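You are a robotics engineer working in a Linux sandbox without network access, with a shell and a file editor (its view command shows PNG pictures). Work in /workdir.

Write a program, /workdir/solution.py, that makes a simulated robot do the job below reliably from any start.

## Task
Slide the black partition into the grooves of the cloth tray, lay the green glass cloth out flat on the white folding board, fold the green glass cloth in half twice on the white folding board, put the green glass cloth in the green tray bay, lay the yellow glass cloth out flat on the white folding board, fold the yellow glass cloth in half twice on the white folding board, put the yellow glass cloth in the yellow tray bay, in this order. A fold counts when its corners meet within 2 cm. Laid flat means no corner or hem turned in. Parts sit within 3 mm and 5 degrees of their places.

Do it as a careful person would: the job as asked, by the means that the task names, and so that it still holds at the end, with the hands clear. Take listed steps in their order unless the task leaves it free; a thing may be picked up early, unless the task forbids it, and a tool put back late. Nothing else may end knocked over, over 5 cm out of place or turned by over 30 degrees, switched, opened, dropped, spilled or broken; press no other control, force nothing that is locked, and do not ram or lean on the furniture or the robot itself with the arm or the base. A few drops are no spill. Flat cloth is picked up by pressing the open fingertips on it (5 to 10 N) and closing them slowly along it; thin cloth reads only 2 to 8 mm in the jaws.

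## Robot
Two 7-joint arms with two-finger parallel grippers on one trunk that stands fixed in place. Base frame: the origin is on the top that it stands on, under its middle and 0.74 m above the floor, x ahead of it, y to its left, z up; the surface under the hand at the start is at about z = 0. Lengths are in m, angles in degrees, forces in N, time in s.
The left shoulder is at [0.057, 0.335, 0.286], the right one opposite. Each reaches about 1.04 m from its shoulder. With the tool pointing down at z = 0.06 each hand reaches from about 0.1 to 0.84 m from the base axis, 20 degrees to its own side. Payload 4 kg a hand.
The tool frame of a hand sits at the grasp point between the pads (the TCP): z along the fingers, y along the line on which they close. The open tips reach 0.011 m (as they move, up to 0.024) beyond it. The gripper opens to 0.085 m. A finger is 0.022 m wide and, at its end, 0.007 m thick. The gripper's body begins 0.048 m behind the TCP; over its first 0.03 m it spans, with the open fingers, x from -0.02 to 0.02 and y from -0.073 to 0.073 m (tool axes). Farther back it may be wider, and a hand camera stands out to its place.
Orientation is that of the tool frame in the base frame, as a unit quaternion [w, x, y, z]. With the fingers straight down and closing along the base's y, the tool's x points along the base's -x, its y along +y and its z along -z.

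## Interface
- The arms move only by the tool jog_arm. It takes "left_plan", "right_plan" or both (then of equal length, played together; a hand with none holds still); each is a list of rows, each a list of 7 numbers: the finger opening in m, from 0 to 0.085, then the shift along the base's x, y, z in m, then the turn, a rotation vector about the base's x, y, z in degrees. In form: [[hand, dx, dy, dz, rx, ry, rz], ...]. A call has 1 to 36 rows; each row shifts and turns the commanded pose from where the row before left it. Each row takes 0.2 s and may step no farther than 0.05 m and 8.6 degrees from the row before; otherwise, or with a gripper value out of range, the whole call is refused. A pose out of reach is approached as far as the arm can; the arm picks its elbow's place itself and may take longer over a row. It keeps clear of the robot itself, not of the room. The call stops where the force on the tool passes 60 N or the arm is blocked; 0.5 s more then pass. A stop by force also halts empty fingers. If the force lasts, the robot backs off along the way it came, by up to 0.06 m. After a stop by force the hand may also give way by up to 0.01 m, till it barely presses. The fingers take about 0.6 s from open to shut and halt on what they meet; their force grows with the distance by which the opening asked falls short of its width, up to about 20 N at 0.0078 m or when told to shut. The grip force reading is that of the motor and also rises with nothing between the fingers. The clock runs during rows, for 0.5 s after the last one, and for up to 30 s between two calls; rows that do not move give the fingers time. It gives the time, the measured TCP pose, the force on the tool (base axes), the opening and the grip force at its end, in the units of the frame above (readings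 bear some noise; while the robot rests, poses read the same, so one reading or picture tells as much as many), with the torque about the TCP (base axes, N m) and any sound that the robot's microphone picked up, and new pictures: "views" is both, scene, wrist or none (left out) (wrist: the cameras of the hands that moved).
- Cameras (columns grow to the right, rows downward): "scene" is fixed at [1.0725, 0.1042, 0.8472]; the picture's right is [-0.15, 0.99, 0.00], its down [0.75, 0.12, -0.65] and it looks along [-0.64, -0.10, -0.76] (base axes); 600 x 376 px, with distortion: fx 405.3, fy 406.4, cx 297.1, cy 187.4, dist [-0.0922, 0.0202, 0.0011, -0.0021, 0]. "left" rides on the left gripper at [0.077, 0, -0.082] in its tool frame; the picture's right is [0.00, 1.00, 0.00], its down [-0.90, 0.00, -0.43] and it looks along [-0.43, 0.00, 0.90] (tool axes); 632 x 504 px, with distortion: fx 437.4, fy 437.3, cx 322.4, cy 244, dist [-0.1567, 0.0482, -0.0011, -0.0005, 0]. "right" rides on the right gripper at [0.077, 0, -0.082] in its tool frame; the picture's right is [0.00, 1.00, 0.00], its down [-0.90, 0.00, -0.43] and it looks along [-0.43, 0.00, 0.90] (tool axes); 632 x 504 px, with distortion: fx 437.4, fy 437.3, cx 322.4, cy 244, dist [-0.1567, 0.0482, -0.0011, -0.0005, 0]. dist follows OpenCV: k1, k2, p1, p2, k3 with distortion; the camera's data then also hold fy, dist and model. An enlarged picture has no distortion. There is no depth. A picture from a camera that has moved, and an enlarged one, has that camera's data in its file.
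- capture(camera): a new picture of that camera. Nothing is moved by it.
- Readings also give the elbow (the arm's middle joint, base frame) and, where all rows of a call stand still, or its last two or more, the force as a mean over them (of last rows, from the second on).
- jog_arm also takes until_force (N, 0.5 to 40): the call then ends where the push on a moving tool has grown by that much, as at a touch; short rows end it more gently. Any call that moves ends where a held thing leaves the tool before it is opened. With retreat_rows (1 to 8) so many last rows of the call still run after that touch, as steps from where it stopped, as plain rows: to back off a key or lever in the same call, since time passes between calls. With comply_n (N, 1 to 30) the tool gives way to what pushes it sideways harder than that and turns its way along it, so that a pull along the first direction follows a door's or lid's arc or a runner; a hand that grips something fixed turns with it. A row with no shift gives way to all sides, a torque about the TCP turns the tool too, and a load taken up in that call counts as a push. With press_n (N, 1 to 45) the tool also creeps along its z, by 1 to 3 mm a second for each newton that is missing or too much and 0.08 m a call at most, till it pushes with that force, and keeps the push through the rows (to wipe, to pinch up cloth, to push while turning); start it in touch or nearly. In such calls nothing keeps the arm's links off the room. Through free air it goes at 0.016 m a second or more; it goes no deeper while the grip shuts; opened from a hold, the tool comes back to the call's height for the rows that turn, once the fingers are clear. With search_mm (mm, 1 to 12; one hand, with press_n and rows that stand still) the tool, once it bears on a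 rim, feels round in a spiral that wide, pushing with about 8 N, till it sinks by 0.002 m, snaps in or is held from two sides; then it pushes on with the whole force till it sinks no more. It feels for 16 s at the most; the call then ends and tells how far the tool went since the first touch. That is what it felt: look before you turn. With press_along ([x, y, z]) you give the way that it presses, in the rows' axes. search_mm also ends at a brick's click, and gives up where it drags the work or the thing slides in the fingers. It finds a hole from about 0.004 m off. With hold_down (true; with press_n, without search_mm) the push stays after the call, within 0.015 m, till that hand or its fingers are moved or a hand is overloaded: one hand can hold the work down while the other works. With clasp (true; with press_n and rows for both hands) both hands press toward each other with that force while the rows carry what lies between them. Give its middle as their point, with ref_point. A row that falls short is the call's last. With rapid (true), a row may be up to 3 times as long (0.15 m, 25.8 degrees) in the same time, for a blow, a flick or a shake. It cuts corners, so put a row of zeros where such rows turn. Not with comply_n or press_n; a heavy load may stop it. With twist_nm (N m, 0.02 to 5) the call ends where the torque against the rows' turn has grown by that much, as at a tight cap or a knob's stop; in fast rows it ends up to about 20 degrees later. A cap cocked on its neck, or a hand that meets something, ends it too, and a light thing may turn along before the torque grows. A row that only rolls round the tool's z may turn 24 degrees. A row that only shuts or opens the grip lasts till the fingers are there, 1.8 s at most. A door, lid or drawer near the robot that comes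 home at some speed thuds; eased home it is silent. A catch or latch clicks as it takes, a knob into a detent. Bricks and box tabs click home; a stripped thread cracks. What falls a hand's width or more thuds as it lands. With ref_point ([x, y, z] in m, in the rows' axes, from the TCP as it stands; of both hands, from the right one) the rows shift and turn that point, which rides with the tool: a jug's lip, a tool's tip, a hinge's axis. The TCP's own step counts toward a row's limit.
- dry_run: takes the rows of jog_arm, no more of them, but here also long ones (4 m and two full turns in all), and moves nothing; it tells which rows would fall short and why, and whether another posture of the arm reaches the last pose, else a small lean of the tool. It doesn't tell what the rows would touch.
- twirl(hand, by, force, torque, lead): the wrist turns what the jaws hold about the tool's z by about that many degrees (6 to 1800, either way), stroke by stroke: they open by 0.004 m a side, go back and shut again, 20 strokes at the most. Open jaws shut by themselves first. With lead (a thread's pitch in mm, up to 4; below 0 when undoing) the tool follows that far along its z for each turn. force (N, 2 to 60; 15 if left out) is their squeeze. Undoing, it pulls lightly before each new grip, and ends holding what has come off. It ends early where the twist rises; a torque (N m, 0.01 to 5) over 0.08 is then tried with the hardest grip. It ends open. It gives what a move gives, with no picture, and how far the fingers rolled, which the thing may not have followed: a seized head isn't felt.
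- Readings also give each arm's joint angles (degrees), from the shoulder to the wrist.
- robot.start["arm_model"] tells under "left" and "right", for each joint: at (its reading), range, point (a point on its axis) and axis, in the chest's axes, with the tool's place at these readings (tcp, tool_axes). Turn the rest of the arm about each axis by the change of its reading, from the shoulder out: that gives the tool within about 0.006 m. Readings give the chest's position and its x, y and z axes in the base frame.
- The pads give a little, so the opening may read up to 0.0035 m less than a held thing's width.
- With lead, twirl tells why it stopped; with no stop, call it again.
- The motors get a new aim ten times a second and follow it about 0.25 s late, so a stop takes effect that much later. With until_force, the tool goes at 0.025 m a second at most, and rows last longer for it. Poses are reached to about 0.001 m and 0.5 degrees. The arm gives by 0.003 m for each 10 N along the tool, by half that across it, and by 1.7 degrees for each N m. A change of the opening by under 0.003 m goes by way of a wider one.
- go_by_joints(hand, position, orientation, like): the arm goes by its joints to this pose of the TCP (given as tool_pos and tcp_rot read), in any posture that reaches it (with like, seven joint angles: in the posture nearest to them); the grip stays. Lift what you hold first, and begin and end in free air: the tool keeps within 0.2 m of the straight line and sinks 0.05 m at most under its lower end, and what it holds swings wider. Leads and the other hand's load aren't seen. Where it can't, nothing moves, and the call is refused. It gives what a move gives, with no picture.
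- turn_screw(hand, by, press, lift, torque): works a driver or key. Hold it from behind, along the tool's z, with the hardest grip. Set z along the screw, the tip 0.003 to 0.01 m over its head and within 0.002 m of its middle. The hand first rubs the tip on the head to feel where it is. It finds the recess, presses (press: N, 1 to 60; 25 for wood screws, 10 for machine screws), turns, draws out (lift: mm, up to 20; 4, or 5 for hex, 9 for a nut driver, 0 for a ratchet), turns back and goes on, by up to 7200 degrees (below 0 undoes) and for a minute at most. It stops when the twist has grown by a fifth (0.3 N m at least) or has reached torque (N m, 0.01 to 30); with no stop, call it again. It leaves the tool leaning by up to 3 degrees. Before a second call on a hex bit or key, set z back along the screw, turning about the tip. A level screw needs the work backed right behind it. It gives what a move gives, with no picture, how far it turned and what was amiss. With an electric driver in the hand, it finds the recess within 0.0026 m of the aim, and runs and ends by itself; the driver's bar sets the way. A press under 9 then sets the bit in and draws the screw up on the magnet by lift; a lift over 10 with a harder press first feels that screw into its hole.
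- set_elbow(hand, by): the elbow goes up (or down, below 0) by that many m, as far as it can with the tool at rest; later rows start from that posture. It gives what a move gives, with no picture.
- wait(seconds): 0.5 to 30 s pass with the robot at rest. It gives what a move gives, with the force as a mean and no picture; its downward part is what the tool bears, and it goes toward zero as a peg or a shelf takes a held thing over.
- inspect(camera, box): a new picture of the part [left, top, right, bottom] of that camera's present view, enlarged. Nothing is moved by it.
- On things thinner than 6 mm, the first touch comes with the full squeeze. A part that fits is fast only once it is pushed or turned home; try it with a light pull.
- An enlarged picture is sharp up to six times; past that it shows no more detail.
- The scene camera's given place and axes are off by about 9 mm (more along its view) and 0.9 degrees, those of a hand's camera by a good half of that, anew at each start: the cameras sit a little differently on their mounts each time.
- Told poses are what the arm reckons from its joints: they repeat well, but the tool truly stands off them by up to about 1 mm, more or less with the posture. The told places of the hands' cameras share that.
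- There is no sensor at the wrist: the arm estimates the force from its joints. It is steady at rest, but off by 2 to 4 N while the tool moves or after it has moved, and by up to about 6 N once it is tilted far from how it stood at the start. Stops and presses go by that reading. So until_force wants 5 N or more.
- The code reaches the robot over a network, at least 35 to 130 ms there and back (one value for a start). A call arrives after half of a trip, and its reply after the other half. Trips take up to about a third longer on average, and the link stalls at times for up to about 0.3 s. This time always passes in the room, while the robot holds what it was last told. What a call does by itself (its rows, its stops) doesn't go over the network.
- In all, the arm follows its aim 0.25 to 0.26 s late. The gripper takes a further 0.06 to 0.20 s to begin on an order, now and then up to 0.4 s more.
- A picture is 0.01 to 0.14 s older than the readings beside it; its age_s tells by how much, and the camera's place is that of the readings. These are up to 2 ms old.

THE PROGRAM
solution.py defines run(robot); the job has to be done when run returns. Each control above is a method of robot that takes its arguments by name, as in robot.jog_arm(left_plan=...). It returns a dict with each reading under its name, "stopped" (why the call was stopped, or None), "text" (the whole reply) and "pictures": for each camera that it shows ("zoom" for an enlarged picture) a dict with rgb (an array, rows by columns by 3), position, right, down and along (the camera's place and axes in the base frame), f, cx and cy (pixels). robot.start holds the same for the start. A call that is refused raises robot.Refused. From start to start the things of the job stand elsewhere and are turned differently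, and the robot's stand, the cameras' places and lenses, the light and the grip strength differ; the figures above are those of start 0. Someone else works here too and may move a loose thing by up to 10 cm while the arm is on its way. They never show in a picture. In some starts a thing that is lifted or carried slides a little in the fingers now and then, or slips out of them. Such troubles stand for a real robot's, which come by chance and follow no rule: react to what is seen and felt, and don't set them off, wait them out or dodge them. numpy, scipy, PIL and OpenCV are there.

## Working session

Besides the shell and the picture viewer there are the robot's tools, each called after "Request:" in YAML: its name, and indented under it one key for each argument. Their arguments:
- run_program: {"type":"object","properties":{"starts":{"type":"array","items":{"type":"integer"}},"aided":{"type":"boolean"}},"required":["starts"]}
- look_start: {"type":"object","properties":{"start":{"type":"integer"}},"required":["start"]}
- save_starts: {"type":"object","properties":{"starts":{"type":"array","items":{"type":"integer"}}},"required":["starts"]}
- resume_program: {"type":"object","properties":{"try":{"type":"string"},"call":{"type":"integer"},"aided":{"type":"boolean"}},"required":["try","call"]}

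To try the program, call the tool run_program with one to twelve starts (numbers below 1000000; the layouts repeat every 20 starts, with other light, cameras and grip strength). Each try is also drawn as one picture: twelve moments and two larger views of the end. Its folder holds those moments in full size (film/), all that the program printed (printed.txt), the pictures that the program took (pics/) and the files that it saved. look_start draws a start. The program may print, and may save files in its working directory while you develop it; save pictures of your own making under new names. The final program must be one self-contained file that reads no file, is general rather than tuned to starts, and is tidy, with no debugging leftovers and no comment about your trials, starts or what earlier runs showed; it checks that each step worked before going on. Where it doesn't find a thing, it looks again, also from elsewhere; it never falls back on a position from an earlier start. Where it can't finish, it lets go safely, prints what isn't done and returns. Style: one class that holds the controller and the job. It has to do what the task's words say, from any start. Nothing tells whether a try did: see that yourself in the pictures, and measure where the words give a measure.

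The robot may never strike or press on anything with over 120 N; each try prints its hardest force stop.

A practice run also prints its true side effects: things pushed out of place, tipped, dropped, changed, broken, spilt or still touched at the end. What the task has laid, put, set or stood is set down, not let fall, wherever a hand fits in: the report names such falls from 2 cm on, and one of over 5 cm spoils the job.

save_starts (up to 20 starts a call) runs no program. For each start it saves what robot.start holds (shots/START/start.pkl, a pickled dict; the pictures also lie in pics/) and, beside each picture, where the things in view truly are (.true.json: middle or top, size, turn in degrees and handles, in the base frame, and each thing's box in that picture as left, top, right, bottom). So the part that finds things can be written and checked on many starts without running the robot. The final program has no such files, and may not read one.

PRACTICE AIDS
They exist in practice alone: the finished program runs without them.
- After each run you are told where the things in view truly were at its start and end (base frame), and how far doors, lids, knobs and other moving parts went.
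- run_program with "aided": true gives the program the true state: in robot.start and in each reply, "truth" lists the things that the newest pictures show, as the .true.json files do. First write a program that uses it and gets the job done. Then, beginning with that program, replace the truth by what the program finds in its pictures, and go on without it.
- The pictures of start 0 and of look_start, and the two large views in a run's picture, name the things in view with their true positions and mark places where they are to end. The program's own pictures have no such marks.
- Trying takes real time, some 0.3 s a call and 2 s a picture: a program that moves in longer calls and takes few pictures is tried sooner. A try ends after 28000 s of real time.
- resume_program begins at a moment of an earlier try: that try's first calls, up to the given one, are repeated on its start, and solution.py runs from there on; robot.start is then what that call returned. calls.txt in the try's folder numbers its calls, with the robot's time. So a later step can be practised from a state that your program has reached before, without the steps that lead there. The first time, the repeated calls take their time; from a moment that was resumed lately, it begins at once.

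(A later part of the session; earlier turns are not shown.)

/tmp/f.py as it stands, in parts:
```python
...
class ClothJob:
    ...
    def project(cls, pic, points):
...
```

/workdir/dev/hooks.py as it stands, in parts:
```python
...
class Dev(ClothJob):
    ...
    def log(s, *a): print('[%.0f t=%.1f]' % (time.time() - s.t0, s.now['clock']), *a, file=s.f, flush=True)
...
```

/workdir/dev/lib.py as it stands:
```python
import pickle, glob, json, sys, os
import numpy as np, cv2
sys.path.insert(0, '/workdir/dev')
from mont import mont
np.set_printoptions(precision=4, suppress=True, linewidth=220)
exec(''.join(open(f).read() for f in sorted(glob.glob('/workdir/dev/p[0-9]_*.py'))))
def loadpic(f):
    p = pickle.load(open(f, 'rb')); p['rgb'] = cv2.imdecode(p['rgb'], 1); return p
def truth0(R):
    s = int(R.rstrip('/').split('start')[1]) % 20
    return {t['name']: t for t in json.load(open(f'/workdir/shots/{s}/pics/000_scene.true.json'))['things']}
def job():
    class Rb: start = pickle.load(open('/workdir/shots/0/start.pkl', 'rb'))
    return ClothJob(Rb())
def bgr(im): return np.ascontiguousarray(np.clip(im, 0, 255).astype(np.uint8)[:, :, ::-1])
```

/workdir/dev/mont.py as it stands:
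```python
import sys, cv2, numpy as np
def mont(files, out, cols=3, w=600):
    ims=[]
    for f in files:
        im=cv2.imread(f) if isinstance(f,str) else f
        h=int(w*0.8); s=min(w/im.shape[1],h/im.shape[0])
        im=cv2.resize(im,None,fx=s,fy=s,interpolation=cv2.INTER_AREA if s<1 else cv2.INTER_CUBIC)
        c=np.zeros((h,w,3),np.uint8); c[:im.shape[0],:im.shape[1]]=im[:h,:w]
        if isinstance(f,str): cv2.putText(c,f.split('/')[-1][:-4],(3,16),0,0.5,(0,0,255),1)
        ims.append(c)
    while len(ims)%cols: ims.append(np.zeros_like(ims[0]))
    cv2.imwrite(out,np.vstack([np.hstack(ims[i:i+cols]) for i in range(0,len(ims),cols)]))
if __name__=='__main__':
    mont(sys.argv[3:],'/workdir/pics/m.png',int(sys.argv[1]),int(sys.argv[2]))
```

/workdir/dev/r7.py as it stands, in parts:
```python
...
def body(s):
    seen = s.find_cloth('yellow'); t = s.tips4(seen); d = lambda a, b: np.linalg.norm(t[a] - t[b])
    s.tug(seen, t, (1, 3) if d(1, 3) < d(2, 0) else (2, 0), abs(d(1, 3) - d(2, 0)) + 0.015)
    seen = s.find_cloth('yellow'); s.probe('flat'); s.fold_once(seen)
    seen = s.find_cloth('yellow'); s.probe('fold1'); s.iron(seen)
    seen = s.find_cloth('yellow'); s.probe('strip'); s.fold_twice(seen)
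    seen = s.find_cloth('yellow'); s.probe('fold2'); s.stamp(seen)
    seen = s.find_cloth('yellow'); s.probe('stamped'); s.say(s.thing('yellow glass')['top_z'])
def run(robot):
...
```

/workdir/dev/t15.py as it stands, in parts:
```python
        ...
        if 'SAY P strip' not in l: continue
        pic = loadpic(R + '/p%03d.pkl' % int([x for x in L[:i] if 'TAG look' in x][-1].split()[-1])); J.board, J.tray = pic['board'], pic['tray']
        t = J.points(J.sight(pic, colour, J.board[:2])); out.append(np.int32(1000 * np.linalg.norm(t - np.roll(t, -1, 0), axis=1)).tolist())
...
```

```bash
cd /workdir/dev; cat p7_fold.py; cat hooks.py; cat build.sh; cat e29* 2>/dev/null | head -50; ls
```

```text
    # ---------------------------------------------------------------- folding

    def points(self, seen):
        """The very tips of a four-sided outline, in the order that square() has."""
        tips, found = self.square(seen)[0], []
        for k, tip in enumerate(tips):
            out = self.unit(self.unit(tip - tips[k - 1]) + self.unit(tip - tips[(k + 1) % 4]))
            found.append(seen.ring[np.argmax(seen.ring @ out - (np.linalg.norm(seen.ring - tip, axis=1) > 0.03))] + 0.0028 * out)
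        return np.array(found)

    def has_shape(self, seen, shares, slack):
        """Whether the outline fills a rectangle with these shares of the cloth's side, as it does when the layers' corners meet."""
        sides = np.sort(cv2.minAreaRect(seen.ring.astype(np.float32))[1])
        return np.all(np.abs(sides - CLOTH * np.array(shares)) < slack) and seen.cover * CLOTH ** 2 > 0.8 * sides.prod()

    def square_up(self, seen):
        """Stretches a flat cloth that lies askew along its shorter diagonal; gives the cloth as it then lies."""
        tips = self.points(seen)
        short, long = sorted((tips[[1, 3]], tips[[2, 0]]), key=lambda ends: np.linalg.norm(ends[0] - ends[1]))
        short_by, way = np.linalg.norm(long[0] - long[1]) - np.linalg.norm(short[0] - short[1]), self.unit(short[0] - short[1])
        if short_by < 0.007:
            return seen
        spots = {h: SimpleNamespace(place=end - SIDE[h] * 0.035 * way, yaw=SIDE[h] * 90) for h, end in zip(HANDS, short)}
        if self.land(spots, 0.0, seen):
            by = min(0.0045 + short_by / 2, 0.018)
            self.press({h: SIDE[h] * way * by for h in HANDS}, 2 + int(by / 0.005), 10)
            self.lift(HANDS, 0.04)
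        return self.find_cloth(seen.colour)

    def lift_ridge(self, seen):
        """Pinches the flat cloth at the middle of its left and its right hem and lifts it until its halves slope down to either side.

        Tells whether its corners are going to meet; a second lift pulls out a loop that may have formed beside the fingers."""
        tips = self.points(seen)
        left, right = tips[[1, 2]].mean(0), tips[[0, 3]].mean(0)
        line = np.array([*(left + right) / 2, self.heading(left - right)])
        local = self.within(line, seen.ring)
        crossing = local[np.argsort(np.abs(local[:, 1]))[:48], 0]
        ends = {h: np.median(crossing[SIDE[h] * (crossing - crossing.mean()) >= 0]) - SIDE[h] * 0.011 for h in HANDS}
        spots = {h: SimpleNamespace(place=self.at(line, ends[h], 0), yaw=line[2] + yaw, stay=np.zeros(2)) for h, yaw in zip(HANDS, (0, -180))}
        return self.pinch(spots, seen, firm=True) and any(
            self.lift(HANDS, 0.03, rest=1) and all(self.will_meet(h, seen.colour, SIDE[h] * (left - right)) for h in HANDS) for _ in range(2))

    def slip_off(self, hands):
        """Opens the fingers and draws them off the cloth along their length, so that they don't roll it."""
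        self.set_grip(hands, 0.022)
        self.load.update({h: None for h in hands})
        self.move({h: [self.in_reach(h, self.backed(self.where(h), 0.06))] for h in hands}, step=0.02)

    def fold_once(self, seen):
        """Lifts the flat cloth by its middle until both halves hang together, and lays them down with the spine toward the robot.

        Gives the doubled cloth as seen, or None."""
        if not (self.has_shape(seen, (1, 1), 0.04) and self.lift_ridge(seen)):
            return None
        middle, apart = np.mean([self.tips(h)[:2] for h in HANDS], 0), (self.tips("left") - self.tips("right"))[:2]
        turn = self.wrap(self.board[2] + 90 - self.heading(apart))
        stations = [self.together(HANDS, middle + gone * (self.at(self.board, 0.13, 0) - middle), 0.165, gone * turn, wider=gone * 0.003)
                    for gone in np.linspace(0, 1, 2 + int(abs(turn) / 14))]
        if not (self.carry(stations, step=0.03) and self.draw_over_edge(HANDS, CLOTH / 2, (0, 0), 0.014, 30)):
            return None
        self.slip_off(HANDS)
        seen = self.find_cloth(seen.colour, (0.05, 0))
        return seen if self.has_shape(seen, (0.53, 1), (0.022, 0.03)) else None

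    def hang_out(self, seen, quarters, hands):
        """Presses on the folded cloth, turns it by so many quarters and slides it until its far end stands out over the table's edge.

        What counts are the sides of these hands. Gives the cloth as it is then seen and the lengths of its left and right side, or None."""
        sides, tips = [HANDS.index(h) for h in hands], np.roll(self.points(seen), quarters, 0)
        lengths = np.linalg.norm(tips[[1, 0]] - tips[[2, 3]], axis=1)
        length = lengths[sides].mean()
        for _ in range(4):
            along = self.unit(tips[0] + tips[1] - tips[2] - tips[3])
            behind, turn = min(length / 2, length - 0.09), self.wrap(self.board[2] - self.heading(along))
            start = tips[2:].mean(0) + (behind + (tips[2:][sides].mean(0) - tips[2:].mean(0)) @ along) * along
            if self.land({"left": self.spot("left", start, self.way(self.heading(along) + 90 * (length < 0.2)), then=turn)}, 0.08, seen):
                drift = self.at(self.board, self.edge + OVERHANG - length + behind, -0.075) - start
                self.press({"left": drift}, 3 + int(max(abs(turn) / 8, np.linalg.norm(drift) / 0.014)), 5, turn=turn)
                self.lift(["left"], 0.05)
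                quarters = 0
            cover, seen = seen.cover, self.find_cloth(seen.colour, (self.edge + OVERHANG - length / 2, -0.075))
            if not 0.7 < seen.cover / cover < 1.3:
                return None
            tips = np.roll(self.points(seen), quarters, 0)
            near = self.within(self.board, tips[2:])
            if not quarters and abs(near[sides, 0].mean() + length - self.edge - OVERHANG) < 0.006 and abs(near[:, 1].mean() + 0.075) < 0.03:
                return seen, lengths
        return None

    def beside(self, hand, place, z, opening=0.0, yaw=180.0, slant=55.0):
        """The pose in which a hand, slanting in from its own side, has its lower fingertip at this place of the board."""
        self.grip[hand], inward = opening, self.way(self.board[2] - SIDE[hand] * 90)
        middle = self.at(self.board, *place, z) + opening / 2 * np.append(self.way(slant)[0] * inward, self.way(slant)[1])
        return self.by_tips(hand, middle, self.board[2] + SIDE[hand] * yaw, slant * inward, self.way(self.board[2]), FULL_REACH)

    def move_upper_finger(self, places, z, opening, *attitude):
        """Opens or shuts slanting jaws while their lower fingertips stay at these places; the jaws follow a row behind the arm."""
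        plans = {}
        for h, place in places.items():
            openings = np.linspace(self.grip[h], opening, 2 + int(abs(opening - self.grip[h]) / 0.015))
            steps = np.diff([self.beside(h, place, z, o, *attitude)[:3] for o in openings], axis=0)
            plans[h] = [[o, *step, 0, 0, 0] for o, step in zip(openings, steps)] + [[opening] + [0] * 6] * 2
        self.jog(plans)

    def clamp(self, hands, seen, layers):
        """Takes cloth that stands out over the table's edge from the side, with one finger under its so many layers."""
        def route(hand, *stops):
            return [self.beside(hand, places[hand] + [0, SIDE[hand] * out], z, OPEN) for out, z in stops]

        ring, depth = self.within(self.board, seen.ring), 0.016 + 0.0035 * layers
        hems = ring[np.argsort(np.abs(ring[:, 0] - self.edge + 0.004))[:20], 1]
        places = {h: np.array([self.edge + 0.023, SIDE[h] * (np.max(SIDE[h] * hems) - depth)]) for h in hands}
        for h in hands:
            places[h][0] += 0.0012 * route(h, (0, -0.048))[0][4:] @ self.way(self.board[2])
        clear, held = depth + 0.012, []
        if not self.travel({h: route(h, (clear, 0.02))[0] for h in hands}, height=0.12):
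            return False
        for h in hands:
            if self.move({h: route(h, (clear, -0.048), (0, -0.048))}, step=0.015) and self.move({h: route(h, (0, 0.004))}, step=0.008):
                self.move_upper_finger({h: places[h]}, 0.004, 0.0)
            held.append(h)
            if not (self.holds(h) and self.now[h + "_opening"] > 0.001 * layers - 0.0003):
                for hand in held[::-1]:
                    z = 0.004 if self.grip[hand] == 0 else -0.048
                    self.move_upper_finger({hand: places[hand]}, z, OPEN)
                    self.move({hand: route(hand, (clear, z), (clear, 0.04))}, step=0.02)
                return False
        self.load.update({h: SimpleNamespace(cloth=True, opening=0.03, stay=0.0) for h in hands})
        return True

    def lay_over(self, seen, lengths):
        """Carries the clamped end of the doubled cloth, whose sides are so long, over to its near end and lets go."""
        tips, starts, ends = self.within(self.board, self.points(seen)), {h: self.within(self.board, self.tips(h)) for h in HANDS}, {}
        along = self.unit(tips[0] + tips[1] - tips[2] - tips[3])
        for h, start in starts.items():
            share = self.cross(along, start - tips[2]) / self.cross(along, tips[3] - tips[2])
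            near, length = tips[2] + share * (tips[3] - tips[2]), lengths @ (1 - share, share)
            ends[h] = start + (length - 2 * (start - near) @ along - 0.003) * along
        arc = ((0.03, 0.03, 170, 55), (0.2, 0.062, 140, 55), (0.45, 0.104, 95, 55), (0.68, 0.098, 60, 52), (0.85, 0.068, 35, 48),
               (0.96, 0.036, 15, 45), (1, 0.023, 5, 45))
        if not self.carry([{h: self.beside(h, start + gone * (ends[h] - start) - [0, SIDE[h] * 0.006 * self.way(yaw)[1]], z, 0.0, yaw, slant)
                            for h, start in starts.items()} for gone, z, yaw, slant in arc], step=0.018, rest=1):
            self.slip_off(HANDS)
            return False
        self.move_upper_finger(ends, 0.023, 0.014, 5, 45)
        self.load.update({h: None for h in HANDS})
        self.move({h: [self.beside(h, end + [0, SIDE[h] * out], z, 0.014, 5, 45) for out, z in ((0.008, 0.028), (0.032, 0.034), (0.042, 0.06))]
                   for h, end in ends.items()}, step=0.012)
        return True

    def fold_twice(self, seen):
        """Takes one end of the doubled cloth at the table's edge and lays it on the other; gives the folded cloth as seen, or None."""
        seen, lengths = self.hang_out(seen, 1, HANDS) or (None, None)
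        if seen is None or not (self.clamp(HANDS, seen, 2) and self.lay_over(seen, lengths)):
            return None
        seen = self.find_cloth(seen.colour, (0.04, -0.075))
        return seen if self.has_shape(seen, (0.52, 0.52), 0.025) else None

    # ---------------------------------------------------------------- storing

    def bay(self, colour):
        """The frame of this colour's bay; its y points away from the board."""
        return np.array([*self.at(self.tray, BAY_OFFSET if colour == "green" else -BAY_OFFSET, 0), self.wrap(self.tray[2], 180)])

    def lay_in_bay(self, colour):
        """Lifts the cloth by its corners and draws it into its bay along the diagonal; tells whether it stayed in the fingers."""
        def station(frame, place, z, yaw, slant):
            return {"left": self.by_tips("left", self.at(frame, *place, z), frame[2] + yaw, slant * self.way(frame[2] - 90))}

        start = self.within(self.board, self.tips("left"))
        if not self.carry([station(self.board, start - back, *rest) for back, *rest in
                           ((0.01, 0.05, 175, 52), (0.05, 0.14, 155, 45), (0.08, 0.22, 145, 38))], step=0.025):
            return False
        self.follow_tray()
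        bay, end = self.bay(colour), np.array([0.054, 0.036])
        path = ((0.16, 0.23, 145, 38), (0.1, 0.16, 145, 36), (0.055, 0.09, 150, 35), (0.028, 0.045, 158, 35), (0.014, 0.025, 162, 35),
                (0.0, 0.022, 165, 35))
        if not self.carry([station(bay, end - before, *rest) for before, *rest in path], step=0.022):
            return False
        self.slip_off(["left"])
        return True

    def off_walls(self, colour):
        """The way in which the cloth has to be drawn to come off the walls of its bay; nothing if it lies on none."""
        bay = self.bay(colour)
        pic, way = self.view("left", bay, 0.38, 180, 10), np.zeros(2)
        for heading, reach in ((bay[2] + 90, TRAY[1] / 2), (bay[2] - 90, TRAY[1] / 2),
                               (self.heading(bay[:2] - self.tray[:2]), TRAY[0] / 2 - BAY_OFFSET)):
            wall = (*bay[:2], heading)
            top = self.at(wall, reach - np.linspace(0.001, 0.003, 5)[:, None], np.linspace(-0.08, 0.08, 80)[:, None, None])
            way -= self.way(heading) * (self.coloured(self.sample(pic, top, TRAY[2]), colour).mean() > 0.1)
        return way

    def draw_in(self, colour, way):
        """Presses on a cloth that lies partly in its bay and draws it this way."""
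        bay, self.grip["left"] = self.bay(colour), 0.06
        down = self.by_tips("left", np.append(bay[:2] - 0.025 * way, TRAY_FLOOR + 0.01), bay[2] + 180)
        if self.travel({"left": down + [0, 0, 0.07, 0, 0, 0]}):
            self.move({"left": [down]}, step=0.005, until_force=6)
            self.press({"left": 0.02 * way}, 4)
            self.lift(["left"], 0.08)

    def store(self, seen):
        """Puts the folded cloth into its bay; tells whether it is seen to lie there."""
        colour = seen.colour
        self.follow_tray()
        seen, _ = self.hang_out(seen, -1, ["left"]) or (None, None)
        if seen is None or not (self.clamp(["left"], seen, 4) and self.lay_in_bay(colour)):
            return False
        for _ in range(4):
            way = self.off_walls(colour)
            if not way.any():
                return True
            self.draw_in(colour, way)
        return False



import time, pickle, traceback
np.set_printoptions(precision=4, suppress=True, linewidth=220)
class Cap(BaseException): pass
class Dev(ClothJob):
    cap = 400; colour = 'green'
    def __init__(s, robot):
        outer = s
        class R:
            def __getattr__(_, n):
                v = getattr(robot, n)
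                if not callable(v) or n == 'Refused': return v
                def call(**kw):
                    r = v(**kw)
                    if r.get('truth'): outer.truth = r['truth']; outer.known.update({t['name']: t for t in r['truth']})
                    if n in ('go_by_joints', 'set_elbow'): outer.log('STRAIGHTEN', n[:3], kw['hand'][0]); outer.log('joints', np.int32(outer.now[kw['hand'] + '_joint angles']), '->', np.int32(r[kw['hand'] + '_joint angles']), r['clock'])
                    return r
                return call
        s.known = {t['name']: t for t in robot.start.get('truth') or []}
        super().__init__(R()); s.t0 = time.time(); s.f = open('log.txt', 'w'); s.npic = 0; s.truth = robot.start.get('truth')
    def log(s, *a): print('[%.0f t=%.1f]' % (time.time() - s.t0, s.now['clock']), *a, file=s.f, flush=True)
    def say(s, *a): s.log('SAY', *a)
    def jog(s, plans, **kw):
        if s.now['clock'] > s.cap and not any(s.load.values()): raise Cap()
        ok = super().jog(plans, **kw)
        extra = [l for l in s.now['text'].split('\n') if not l.startswith(('left_', 'right_', 'clock', 'chest', 'left joints', 'right joints', 'stops so far'))]
        if extra: s.log('NOTE', extra)
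        s.log('  jog', len(next(iter(plans.values()))), {k: v for k, v in kw.items()}, *[(h[0], np.round(s.where(h), 3).tolist(), 'F', s.now[h + '_ft_force'], 'o', s.now[h + '_opening'], 'T', s.now[h + '_torque'], 'j', np.int32(s.now[h + '_joint angles']).tolist(), 'el', np.round(s.now[h + '_elbow'], 2).tolist()) for h in plans])
        return ok
    def keep(s, pic):
        s.npic += 1; s.log('  pic', s.npic, pic['camera'])
        pickle.dump(dict(pic, rgb=cv2.imencode('.png', pic['rgb'])[1], truth=s.truth, poses={h: s.where(h) for h in HANDS}, grip=dict(s.grip), clock=s.now['clock'], board=s.board, tray=s.tray, stand=s.stand), open('p%03d.pkl' % s.npic, 'wb'))
        return pic
    def picture(s, camera): return s.keep(super().picture(camera))
    def close_up(s, *a): return s.keep(super().close_up(*a))
    def thing(s, name): return next((x for n, x in s.known.items() if n.startswith(name)), {})
    def cloth(s, colour): return np.array(s.thing(colour + ' glass').get('own_corners', np.zeros((4, 3))))
    def index(s):
        G = np.array([[0.607, -0.248, 0.311], [0.609, -0.178, 0.338], [0.601, -0.212, 0.342], [0.593, -0.241, 0.347], [0.584, -0.223, 0.319], [0.482, -0.175, 0.215], [0.576, -0.194, 0.321], [0.607, -0.227, 0.359], [0.581, -0.248, 0.372], [0.536, -0.244, 0.285], [0.563, -0.243, 0.297], [0.604, -0.205, 0.33], [0.614, -0.227, 0.35], [0.617, -0.251, 0.359], [0.588, -0.19, 0.328], [0.563, -0.236, 0.372], [0.497, -0.204, 0.239], [0.48, -0.259, 0.272], [0.604, -0.222, 0.323], [0.546, -0.236, 0.279]])
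        return int(np.argmin(np.linalg.norm(G[:, :2] - s.thing('green glass')['centre'][:2], axis=1)))
    def tag(s, name): s.log('TAG', name, s.npic)
    def note(s, name): s.close_up(s.board, (0.6, 0.7)); s.tag(name)
    def fit(s, model, guess, spread, spans):
        x, share = ClothJob.fit(model, guess, spread, spans); s.log('fit', x, round(share, 2)); return x, share
    def calibrate(s):
        ok = super().calibrate()
        if s.known and s.board is not None: s.say('calib', ok, 'board', np.round((s.board[:2] - s.thing('white')['top'][:2]) * 1000, 1), 'tray', np.round((s.tray[:2] - s.thing('cloth tray')['centre'][:2]) * 1000, 1), 'edge', s.edge and round(s.edge, 3), 'overseen', s.overseen)
        return ok
    def find_partition(s):
        p = super().find_partition(); s.say('plate', p.frame, 'standing' if p.standing else 'tilt %.0f' % p.tilt, round(p.share, 2), s.thing('partition').get('centre')); return p
    def fit_partition(s):
        ok = super().fit_partition(); s.say('partition', ok, s.thing('partition').get('centre')); return ok
    def slide_in(s, shift):
        ok = super().slide_in(shift); s.say('slid', ok, s.now['left_opening']); return ok
    def sight(s, pic, colour, centre):
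        s.tag('look'); s.last_seen = seen = super().sight(pic, colour, centre); return seen
    def agreement(s, hand, place, seen):
        a = super().agreement(hand, place, seen); s.log('agreement', hand, round(a, 2)); s.tag('hover')
        if a < 0.6: s.say('low agreement', round(a, 2))
        return a
    def pinch(s, spots, seen, **a):
        m = s.misses
        if s.always_firm: a['firm'] = True
        s.pinching = len(spots) == 2; ok = super().pinch(spots, seen, **a); s.pinching = False; s.say(('pinch' if ok else 'MISS') + ('*' if a.get('firm') else '') + '+' * m, *['%s%.1f' % (h[0], 1000 * s.now[h + '_opening']) for h in spots]); return ok
    trace = always_firm = pinching = False
    def press(s, drifts, *a, **k):
        super().press(drifts, *a, **k)
        if s.trace: s.probe('pressed', ['left'])
        if s.pinching and s.known:
            for h in drifts: s.picture(h); s.tag('gathered')
    def slip_off(s, hands): s.probe('laid', hands if s.stepwise else []); return super().slip_off(hands)
    def carry(s, stations, **k):
        if not s.storing: return super().carry(stations, **k)
        ok = True
        for n, st in enumerate(stations): ok = super().carry([st], **k); s.probe('store', list(st) if len(st) == 2 and n > 2 else [])
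        return ok
    storing = False; stepwise = False
    def lay_in_bay(s, colour):
        s.say('clamped %.1f' % (1000 * s.now['left_opening'])); s.probe('store', ['left']); s.gaps('clamp'); s.storing = s.stepwise; ok = super().lay_in_bay(colour); s.storing = False; s.say('lay_in_bay', ok); return ok
    def off_walls(s, colour):
        r = super().off_walls(colour); s.tag('hung'); s.probe('bay'); s.gaps('bay'); s.say('walls', r); return r
    def closely(s, place, name):
        try:
            pic = s.view('left', place - 0.02 * s.way(s.board[2]), 0.22, 180, 10); s.tag('whole' + name)
            s.close_up((*place, s.board[2]), (0.11, 0.11), pic); s.tag('zoom' + name)
        except Exception as e: s.say('HOOK', repr(e))
    def open_out(s, holder, seen, tail, least):
        s.say('tail d%.0f m%.2f a%.0f' % (1000 * np.linalg.norm(tail.tip - s.tips(holder)[:2]), tail.merit, tail.angle), (tail.lengths * 1000).astype(int)); return super().open_out(holder, seen, tail, least)
    def can_join(s, holder, spot):
        r = super().can_join(holder, spot); s.say('join' if r else 'NOJOIN', np.int32(1000 * s.within(s.board, spot.place))); return r
    def lay_with_neighbour(s, holder, seen, single):
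        if single: s.say('apex?', [(int(1000 * np.linalg.norm(c.tip - s.tips(holder)[:2])), round(c.merit, 1)) for c in seen.corners if c.merit > 0.1])
        return super().lay_with_neighbour(holder, seen, single)
    def hem_odds(s, seen, a, b):
        r = super().hem_odds(seen, a, b)
        if r > 0.02: s.log('odds', np.int32(1000 * s.within(s.board, a.tip)), np.int32(1000 * s.within(s.board, b.tip)), round(r, 2))
        return r
    def lay_by_corners(s, sense): s.say('lay', sense); return super().lay_by_corners(sense)
    def drag(s, seen, sense): s.say('drag', sense); return super().drag(seen, sense)
    def find_cloth(s, colour, *a):
        s.colour = colour; seen = super().find_cloth(colour, *a); t = s.thing(colour + ' glass'); out = ['%s %.2f/%s' % (colour[0], seen.cover, t.get('lies_open'))]
        if seen.cover > 0.8:
            tips, short, sides = s.square(seen); out += [np.round(sides * 1000).astype(int), np.round(short * 1000).astype(int), np.round(s.sharpness(seen), 1)]
            if t: out += ['in', [int(1000 * cv2.pointPolygonTest(seen.ring.astype(np.float32), tuple(map(float, q)), True)) for q in (min(s.cloth(colour)[:, :2], key=lambda q: np.linalg.norm(q - tip)) for tip in tips)]]
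        s.say(*out); return seen
    def gaps(s, name, seen=None):
        c = s.cloth(s.colour); d = np.linalg.norm(c[:, None] - c[None], axis=2); ext = np.round(np.sort(cv2.minAreaRect(seen.ring.astype(np.float32))[1]) * 1000).astype(int) if seen else ''
        if name == 'fold1':
            k = 1 + int(np.argmin(d[0, 1:])); r = [i for i in range(1, 4) if i != k]
            pairs = [sorted(p, key=lambda i: c[i, 2]) for p in ((0, k), r)]
            s.say(name, ext, [np.round((c[b] - c[a]) * 1000).astype(int).tolist() for a, b in pairs])
        else:
            c = c[np.argsort(c[:, 2])]; s.say(name, ext, 'max %.0f' % (d.max() * 1000), np.round((c - c.mean(0)) * 1000).astype(int).tolist())
    def store(s, seen): s.closely(s.square(seen)[0][2] - 0.015 * s.way(135), 'fold2'); return super().store(seen)
    clamping = False
    def move(s, routes, **k):
        ok = super().move(routes, **k)
        if s.clamping and k.get('step') in (0.008,): s.probe('store', list(routes))
        return ok
    def move_upper_finger(s, places, *a):
        if s.laying: s.say('F', [np.round(s.force(h)).astype(int).tolist() for h in places]); s.probe('laid', list(places) if s.stepwise else [])
        super().move_upper_finger(places, *a)
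        if s.stepwise: s.probe('store', list(places))
    def clamp(s, hands, seen, layers):
        s.probe('store'); t = s.within(s.board, s.points(seen)); s.say('tips', np.round(1000 * t).astype(int).tolist())
        s.clamping = s.stepwise; ok = super().clamp(hands, seen, layers); s.clamping = False
        s.say('clamp%d' % layers if ok else 'NOCLAMP%d' % layers, *['%s%.1f F%s x%.0f' % (h[0], 1000 * s.now[h + '_opening'], np.round(s.force(h)).astype(int).tolist(), s.where(h)[4]) for h in hands]); s.probe('store'); return ok
    def lay_over(s, seen, lengths):
        s.say('lengths', np.round(1000 * lengths)); s.laying = True; ok = super().lay_over(seen, lengths); s.laying = False; s.probe('released'); return ok
    laying = False
    def hang_out(s, *a):
        r = super().hang_out(*a)
        if r is None: s.say('NOHANG')
        return r
    def ridge_corners(s, hand, *a):
        r = super().ridge_corners(hand, *a); s.tag('ridge'); s.say('mis', hand[0], np.round((r[0] - r[1]) * 1000, 1), 'span %.0f' % (1000 * r[:, 0].sum())); return r
    def square_up(s, seen):
        s.colour = seen.colour; s.probe('flat'); t = s.points(seen); s.say('diag %.1f' % (1000 * (np.linalg.norm(t[1] - t[3]) - np.linalg.norm(t[0] - t[2])))); return super().square_up(seen)
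    def fold_once(s, seen):
        r = super().fold_once(seen); s.say('FOLD1', r is not None)
        if r is not None: s.gaps('fold1', r)
        return r
    def fold_twice(s, seen):
        r = super().fold_twice(seen); s.gaps('fold2', s.last_seen); s.say('FOLD2', r is not None); return r
def guarded(s, body):
    try: body(s); s.say('END')
    except Cap: s.say('CAP')
    except Exception as e: s.say('ERROR', repr(e)); s.log(traceback.format_exc())
def probe(s, name, cams=(), size=(0.5, 0.5)):
    if not s.known: return
    s.close_up((*s.at(s.board, 0.03, 0.15 * (name == 'bay' or name in ('laid', 'store') and s.tips('left')[1] > s.board[1] + 0.1 and bool(s.load['left']) and not s.load['right'])), s.board[2]), (0.55, 0.55) if name == 'store' else size); s.tag('hung')
    for c in cams: s.picture(c); s.tag('hung')
    c = s.cloth(s.colour); loc = np.c_[s.within(s.board, c), c[:, 2]]
    s.say('P', name, ' '.join('%d:(%.0f %.0f %.0f)' % (k, *(1000 * q)) for k, q in enumerate(loc)), '|', *['%s(%.0f %.0f %.0f)o%.1f' % (h[0], *1000 * s.within(s.board, s.tips(h)), 1000 * s.tips(h)[2], 1000 * s.now[h + '_opening']) for h in HANDS if s.tips(h)[2] < 0.225])
Dev.probe = probe
#!/bin/bash
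cd /workdir; cat dev/p[0-9]_*.py dev/hooks.py dev/$1.py > solution.py; python3 -m py_compile solution.py; date
def run(robot):
    s = Dev(robot); s.cap = 950; s.always_firm = s.index() % 2 == 0; s.say('firm', s.always_firm); guarded(s, lambda s: s.work())
base.py
build.sh
cal_test.py
cs.py
ds.py
ds_033_035.pkl
e1.py
e10.py
e11.py
e12.py
e13.py
e14.py
e15.py
e16.py
e17.py
e18.py
e19.py
e2.py
e20.py
e21.py
e22.py
e23.py
e24.py
e25.py
e26.py
e27.py
e28.py
e29.py
e3.py
e4.py
e5.py
e6.py
e7.py
e8.py
e9.py
ed.py
feat.pkl
feat.py
fold_view.py
h.py
heaps.py
holdcases.pkl
hooks.py
kin.py
last.sh
lib.py
merit.py
misses.py
mont.py
old033
old046
old048
old050
old052
old054
old057
old058
old059
old061
old_p5.txt
old_p6_035.txt
p0_head.py
p1_motion.py
p2_see.py
p3_part.py
p4_clothsee.py
p5_clothmove.py
p6_flat.py
p7_fold.py
p8_job.py
pick.py
pics_at.py
pinches.py
pl.py
r1.py
r10.py
r11.py
r12.py
r13.py
r14.py
r2.py
r3.py
r4.py
r5.py
r6.py
r7.py
r8.py
r9.py
rb.sh
resume_state.py
run_final.txt
says.sh
show.sh
sl.sh
sol_e26.py
state.py
t.py
t1.py
t10.py
t11.py
t12.py
t13.py
t14.py
t15.py
t16.py
t2.py
t3.py
t4.py
t5.py
t6.py
t7.py
t8.py
t9.py
tags.py
tags2.py
v.sh
vis.py
```

```bash
cd /workdir/dev; cat says.sh; cat tags2.py; ls -d /workdir/*/063* /workdir/063* 2>/dev/null | head -3; for s in 404 408 410 407; do echo == $s; d=$(ls -d /workdir/*/063_start$s); grep SAY $d/log.txt 2>/dev/null | sed 's/^\[[0-9]* /[/; s/SAY //' | grep -n -B7 -A0 'P flat' | cut -c1-170 | tail -32; done
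```

```text
#!/bin/bash
# usage: says.sh runnum [t0 [t1]]
for d in $(ls -d /workdir/runs/$1_start* | sort -V); do echo -n "== ${d##*start}: "; awk -v a=${2:-0} -v b=${3:-99999} '/ SAY | NOTE |STRAIGHTEN/{t=$2; sub(/t=/,"",t); sub(/\]/,"",t); if (t+0>=a && t+0<=b) {$1="";$2=int(t); print}}' $d/log.txt | grep -v "changed by as much" | sed 's/ SAY//; s/hand out of reach, approached as far as the arm can//; s/; the commanded pose is now the measured one//; s/  */ /g' | cut -c1-170 | tr '\n' ';'; echo; done
"""usage: tags2.py cols width tags t0 t1 runs...   top views for 'look' with true corners (size = height), raw pictures for the rest"""
from lib import *
J = job(); ims = []
cols, w, tags, t0, t1 = int(sys.argv[1]), int(sys.argv[2]), sys.argv[3].split(','), float(sys.argv[4]), float(sys.argv[5])
for R in sys.argv[6:]:
    R = '/workdir/runs/' + R
    for l in open(R + '/log.txt'):
        if ' TAG ' not in l: continue
        name, n = l.split()[-2:]
        t = float(l.split('t=')[1].split(']')[0])
        if name not in tags or not t0 <= t <= t1: continue
        p = loadpic(R + '/p%03d.pkl' % int(n))
        if name.startswith('look'):
            J.board, J.tray = p['board'], p['tray']
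            c = p['board'][:2] if p['camera'] == 'scene' else p['position'][:2] + J.way(p['poses'][p['camera']][3]) * p['position'][2] * 0.33
            box = (c[0] - 0.2, c[0] + 0.2, c[1] - 0.25, c[1] + 0.25); im = bgr(J.top_view(p, box, 0.005, 0.001)[0])
            px = lambda q: (int((q[1] - box[2]) * 1000), int((q[0] - box[0]) * 1000))
            for t in p['truth'] or []:
                for k, q in enumerate(t.get('own_corners', [])):
                    cv2.circle(im, px(q), 5, (255, 0, 255), 2); cv2.putText(im, str(k), (px(q)[0] + 6, px(q)[1]), 0, 0.6, (255, 0, 255), 2)
        else:
            im = bgr(p['rgb'])
        cv2.putText(im, '%s:%s t%.0f' % (R.split('start')[1], n, p['clock']), (3, 22), 0, 0.7, (0, 0, 255), 2); ims.append(im)
mont(ims, '/workdir/pics/m.png', cols, w)
/workdir/runs/063_start404
/workdir/runs/063_start405
/workdir/runs/063_start406
== 404
13-[t=161.7] pinch* l2.4
14-[t=161.7] lay -1
15-[t=179.9] g 0.87/0.9 [238 259 270 249] [0 4 1 1] [0.5 0.6 1.  0.9] in [-3, 0, 0, -2]
16-[t=179.9] drag 1.0
17-[t=193.6] g 0.89/0.92 [244 257 271 262] [1 5 0 0] [0.7 0.6 1.  1. ] in [-3, -1, 0, -3]
18-[t=193.6] drag -1
19-[t=205.3] g 0.99/1.0 [273 268 273 270] [1 1 1 0] [0.7 1.  1.  1. ] in [-3, -4, 0, -3]
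20:[t=205.3] P flat 0:(133 -143 6) 1:(-141 -141 6) 2:(-140 136 12) 3:(131 136 6) |
--
85-[t=683.1] y 0.86/0.91 [278 264 261 208] [ 2  2  1 15] [1. 1. 1. 0.] in [-5, -3, -3, -4]
86-[t=695.3] pinch* l2.4 r2.4
87-[t=695.3] lay -1
88-[t=714.4] y 0.87/0.9 [273 260 288 222] [ 1  0  1 22] [1. 1. 1. 0.] in [-5, -4, -3, -3]
89-[t=724.6] pinch* l1.9 r2.4
90-[t=724.6] lay -1
91-[t=744.8] y 0.97/1.0 [267 270 269 277] [5 0 1 2] [0.9 1.  0.9 0.9] in [-2, -3, -3, -2]
92:[t=744.8] P flat 0:(146 -151 10) 1:(149 119 6) 2:(-126 125 8) 3:(-129 -147 14) |
== 408
39-[t=457.0] lay -1
40-[t=479.1] g 0.88/0.9 [276 245 225 242] [ 4  2  2 17] [0.9 0.3 0.9 0. ] in [-1, 0, -3, 3]
41-[t=490.6] pinch* l2.0 r2.0
42-[t=490.6] lay 1
43-[t=507.6] g 0.96/0.98 [273 250 266 265] [5 2 1 3] [0.5 0.6 0.9 1. ] in [-2, -1, -3, -4]
44-[t=507.6] drag -1.0
45-[t=519.3] g 0.98/0.98 [271 265 274 269] [5 2 0 3] [0.6 0.7 1.  0.9] in [-2, 0, -4, -4]
46:[t=519.3] P flat 0:(-152 -137 6) 1:(121 -127 6) 2:(112 141 8) 3:(-153 138 6) |
--
81-[t=653.2] pinch* r2.9
82-[t=664.2] join [-24 -25]
83-[t=674.4] pinch* l2.3
84-[t=674.4] lay -1
85-[t=696.4] y 0.95/0.98 [276 274 251 281] [2 3 0 2] [0.8 0.6 0.9 1. ] in [-2, 4, -3, -3]
86-[t=696.4] drag -1.0
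87-[t=708.0] y 1.00/1.0 [272 279 273 277] [2 3 1 1] [0.8 0.7 1.  1. ] in [-3, 5, -3, -4]
88:[t=708.0] P flat 0:(142 -144 6) 1:(136 123 19) 2:(-139 137 6) 3:(-140 -140 7) |
== 410
8-[t=123.5] join [  33 -125]
9-[t=133.7] pinch* l2.4
10-[t=133.7] lay -1
11-[t=158.4] g 0.80/0.82 [274 211 278 213] [2 1 8 2] [1.  1.  0.5 0.4] in [-3, -3, -1, 2]
12-[t=170.2] pinch* l2.4 r2.1
13-[t=170.2] lay 1
14-[t=189.6] g 0.98/0.99 [271 266 271 272] [3 2 2 1] [1.  0.8 0.8 0.9] in [-3, -3, -1, -1]
15:[t=189.6] P flat 0:(-132 154 6) 1:(-135 -119 6) 2:(139 -126 6) 3:(139 146 7) |
--
73-[t=589.0] lay -1
74-[t=610.1] y 0.54/0.58
75-[t=622.5] pinch* l2.1 r2.4
76-[t=622.5] lay 1
77-[t=641.6] y 0.92/0.95 [273 271 261 248] [2 3 3 1] [0.7 1.  0.7 0.4] in [-2, -5, -1, -1]
78-[t=641.6] drag -1.0
79-[t=653.9] y 0.97/1.0 [267 274 275 267] [0 2 4 1] [0.7 1.  0.8 0.5] in [-1, -4, 0, -2]
80:[t=653.9] P flat 0:(-146 -139 6) 1:(131 -123 13) 2:(130 143 6) 3:(-142 136 20) |
== 407
11-[t=158.1] apex? [(243, np.float64(1.0)), (314, np.float64(1.0)), (76, np.float64(0.3))]
12-[t=158.1] join [-46 -23]
13-[t=168.1] pinch l1.9
14-[t=168.1] lay -1
15-[t=186.8] g 0.94/0.95 [275 256 264 228] [0 2 1 1] [0.5 1.  0.8 0.5] in [-3, -2, -1, -2]
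16-[t=198.6] MISS l2.5 r0.0
17-[t=208.8] g 0.97/0.97 [270 265 266 265] [5 1 1 1] [0.8 0.7 1.  0.9] in [-3, -1, 0, -1]
18:[t=208.8] P flat 0:(168 -163 6) 1:(-102 -147 6) 2:(-101 121 12) 3:(167 109 7) |
```

```bash
cd /workdir/dev; cat > /tmp/c1.py <<'E'
from lib import *
J = job(); ims = []
for s, tt in ((404, 744.8), (408, 708.0), (410, 653.9), (404, 205.3), (407, 208.8)):
    R = '/workdir/runs/063_start%d' % s
    n = None
    for l in open(R + '/log.txt'):
        if ' TAG look' in l and abs(float(l.split('t=')[1].split(']')[0]) - tt) < 0.2: n = int(l.split()[-1])
    p = loadpic(R + '/p%03d.pkl' % n)
    t = [t for t in p['truth'] if t['name'].startswith('yellow glass' if tt > 500 else 'green glass')][0]
    for k, q in enumerate(t['own_corners']):
        u, v = J.project(p, np.array(q)).astype(int)
        im = cv2.copyMakeBorder(bgr(p['rgb']), 60, 60, 60, 60, cv2.BORDER_CONSTANT)[v + 15:v + 105, u + 15:u + 105]
        im = cv2.resize(im, None, fx=3.5, fy=3.5, interpolation=cv2.INTER_CUBIC); cv2.circle(im, (158, 158), 3, (255, 0, 255), -1)
        cv2.putText(im, '%d c%d z%.0f' % (s, k, q[2] * 1000), (3, 22), 0, 0.7, (0, 0, 255), 2); ims.append(im)
mont(ims, '/workdir/pics/m.png', 4, 300)
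E
PYTHONPATH=.:$PYTHONPATH python3 /tmp/c1.py; ./says.sh 063 740 880 | grep '== 404' | tr ';' '\n' | cut -c1-200
```

```text
== 404:  744 y 0.97/1.0 [267 270 269 277] [5 0 1 2] [0.9 1. 0.9 0.9] in [-2, -3, -3, -2]
 744 P flat 0:(146 -151 10) 1:(149 119 6) 2:(-126 125 8) 3:(-129 -147 14) |
 744 diag -3.3
 755 pinch* l2.4 r2.4
 757 mis l [-0.4 0.4] span 188
 757 mis r [4.7 4.3] span 190
 764 P laid 0:(116 -145 16) 1:(118 129 9) 2:(118 131 7) 3:(116 -139 6) | l(-0 129 16)o2.4 r(-0 -128 15)o2.4
 770 y 0.49/0.54
 770 FOLD1 True
 770 fold1 [144 286] [[-1, -7, 10], [0, -1, 2]]
 786 y 0.44/0.52
 786 P store 0:(245 -12 -18) 1:(-24 -5 9) 2:(-25 -5 7) 3:(225 -20 -31) |
 786 tips [[219, -143], [219, -14], [-25, -4], [-36, -143]]
 806 clamp2 l3.1 F[3, -1, 0] x-0 r2.9 F[2, 3, -1] x-0
 806 P store 0:(253 -15 19) 1:(-24 -5 9) 2:(-25 -5 7) 3:(232 -26 10) | l(236 -34 5)o3.1 r(238 -121 4)o2.9
 806 lengths [277. 279.]
 812 F [[3, -2, -1], [2, 4, -1]]
 812 P laid 0:(-30 -14 41) 1:(-24 -5 9) 2:(-26 -6 7) 3:(-15 -25 29) | l(-16 -32 23)o3.1 r(-29 -114 23)o2.9
 816 P released 0:(-43 -4 6) 1:(-24 -5 8) 2:(-25 -5 6) 3:(-23 -16 19) | l(-15 8 65)o14.4 r(-29 -153 66)o13.7
 819 y 0.26/0.28
 819 fold2 [144 148] max 27 [[-14, 3, -4], [4, 3, -4], [5, 3, -2], [6, -9, 9]]
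 819 FOLD2 True
 836 y 0.24/0.27
 836 P store 0:(232 -2 -20) 1:(237 -19 -13) 2:(234 -17 -16) 3:(234 -20 8) |
 836 tips [[257, -142], [223, -2], [106, -6], [112, -142]]
 853 clamp4 l6.0 F[3, 0, -1] x-0
 853 P store 0:(245 -6 22) 1:(244 -26 9) 2:(242 -24 9) 3:(233 -17 17) | l(236 -34 4)o6.0
 853 clamped 6.0
 853 P store 0:(245 -6 22) 1:(244 -26 9) 2:(242 -24 9) 3:(233 -17 17) | l(236 -34 4)o6.0
 853 clamp max 24 [[3, -8, -5], [1, -6, -5], [-8, 1, 3], [4, 12, 8]]
 865 P laid 0:(-47 363 53) 1:(-48 349 33) 2:(-49 351 34) 3:(-59 357 42) | l(-56 345 24)o4.1
 867 lay_in_bay True
 869 P bay 0:(-38 385 5) 1:(-42 365 6) 2:(-44 369 6) 3:(-50 366 14) |
 869 bay max 24 [[6, 14, -3], [2, -6, -2], [0, -2, -2], [-6, -5, 6]]
 869 walls [0. 0.]
 871 END
```

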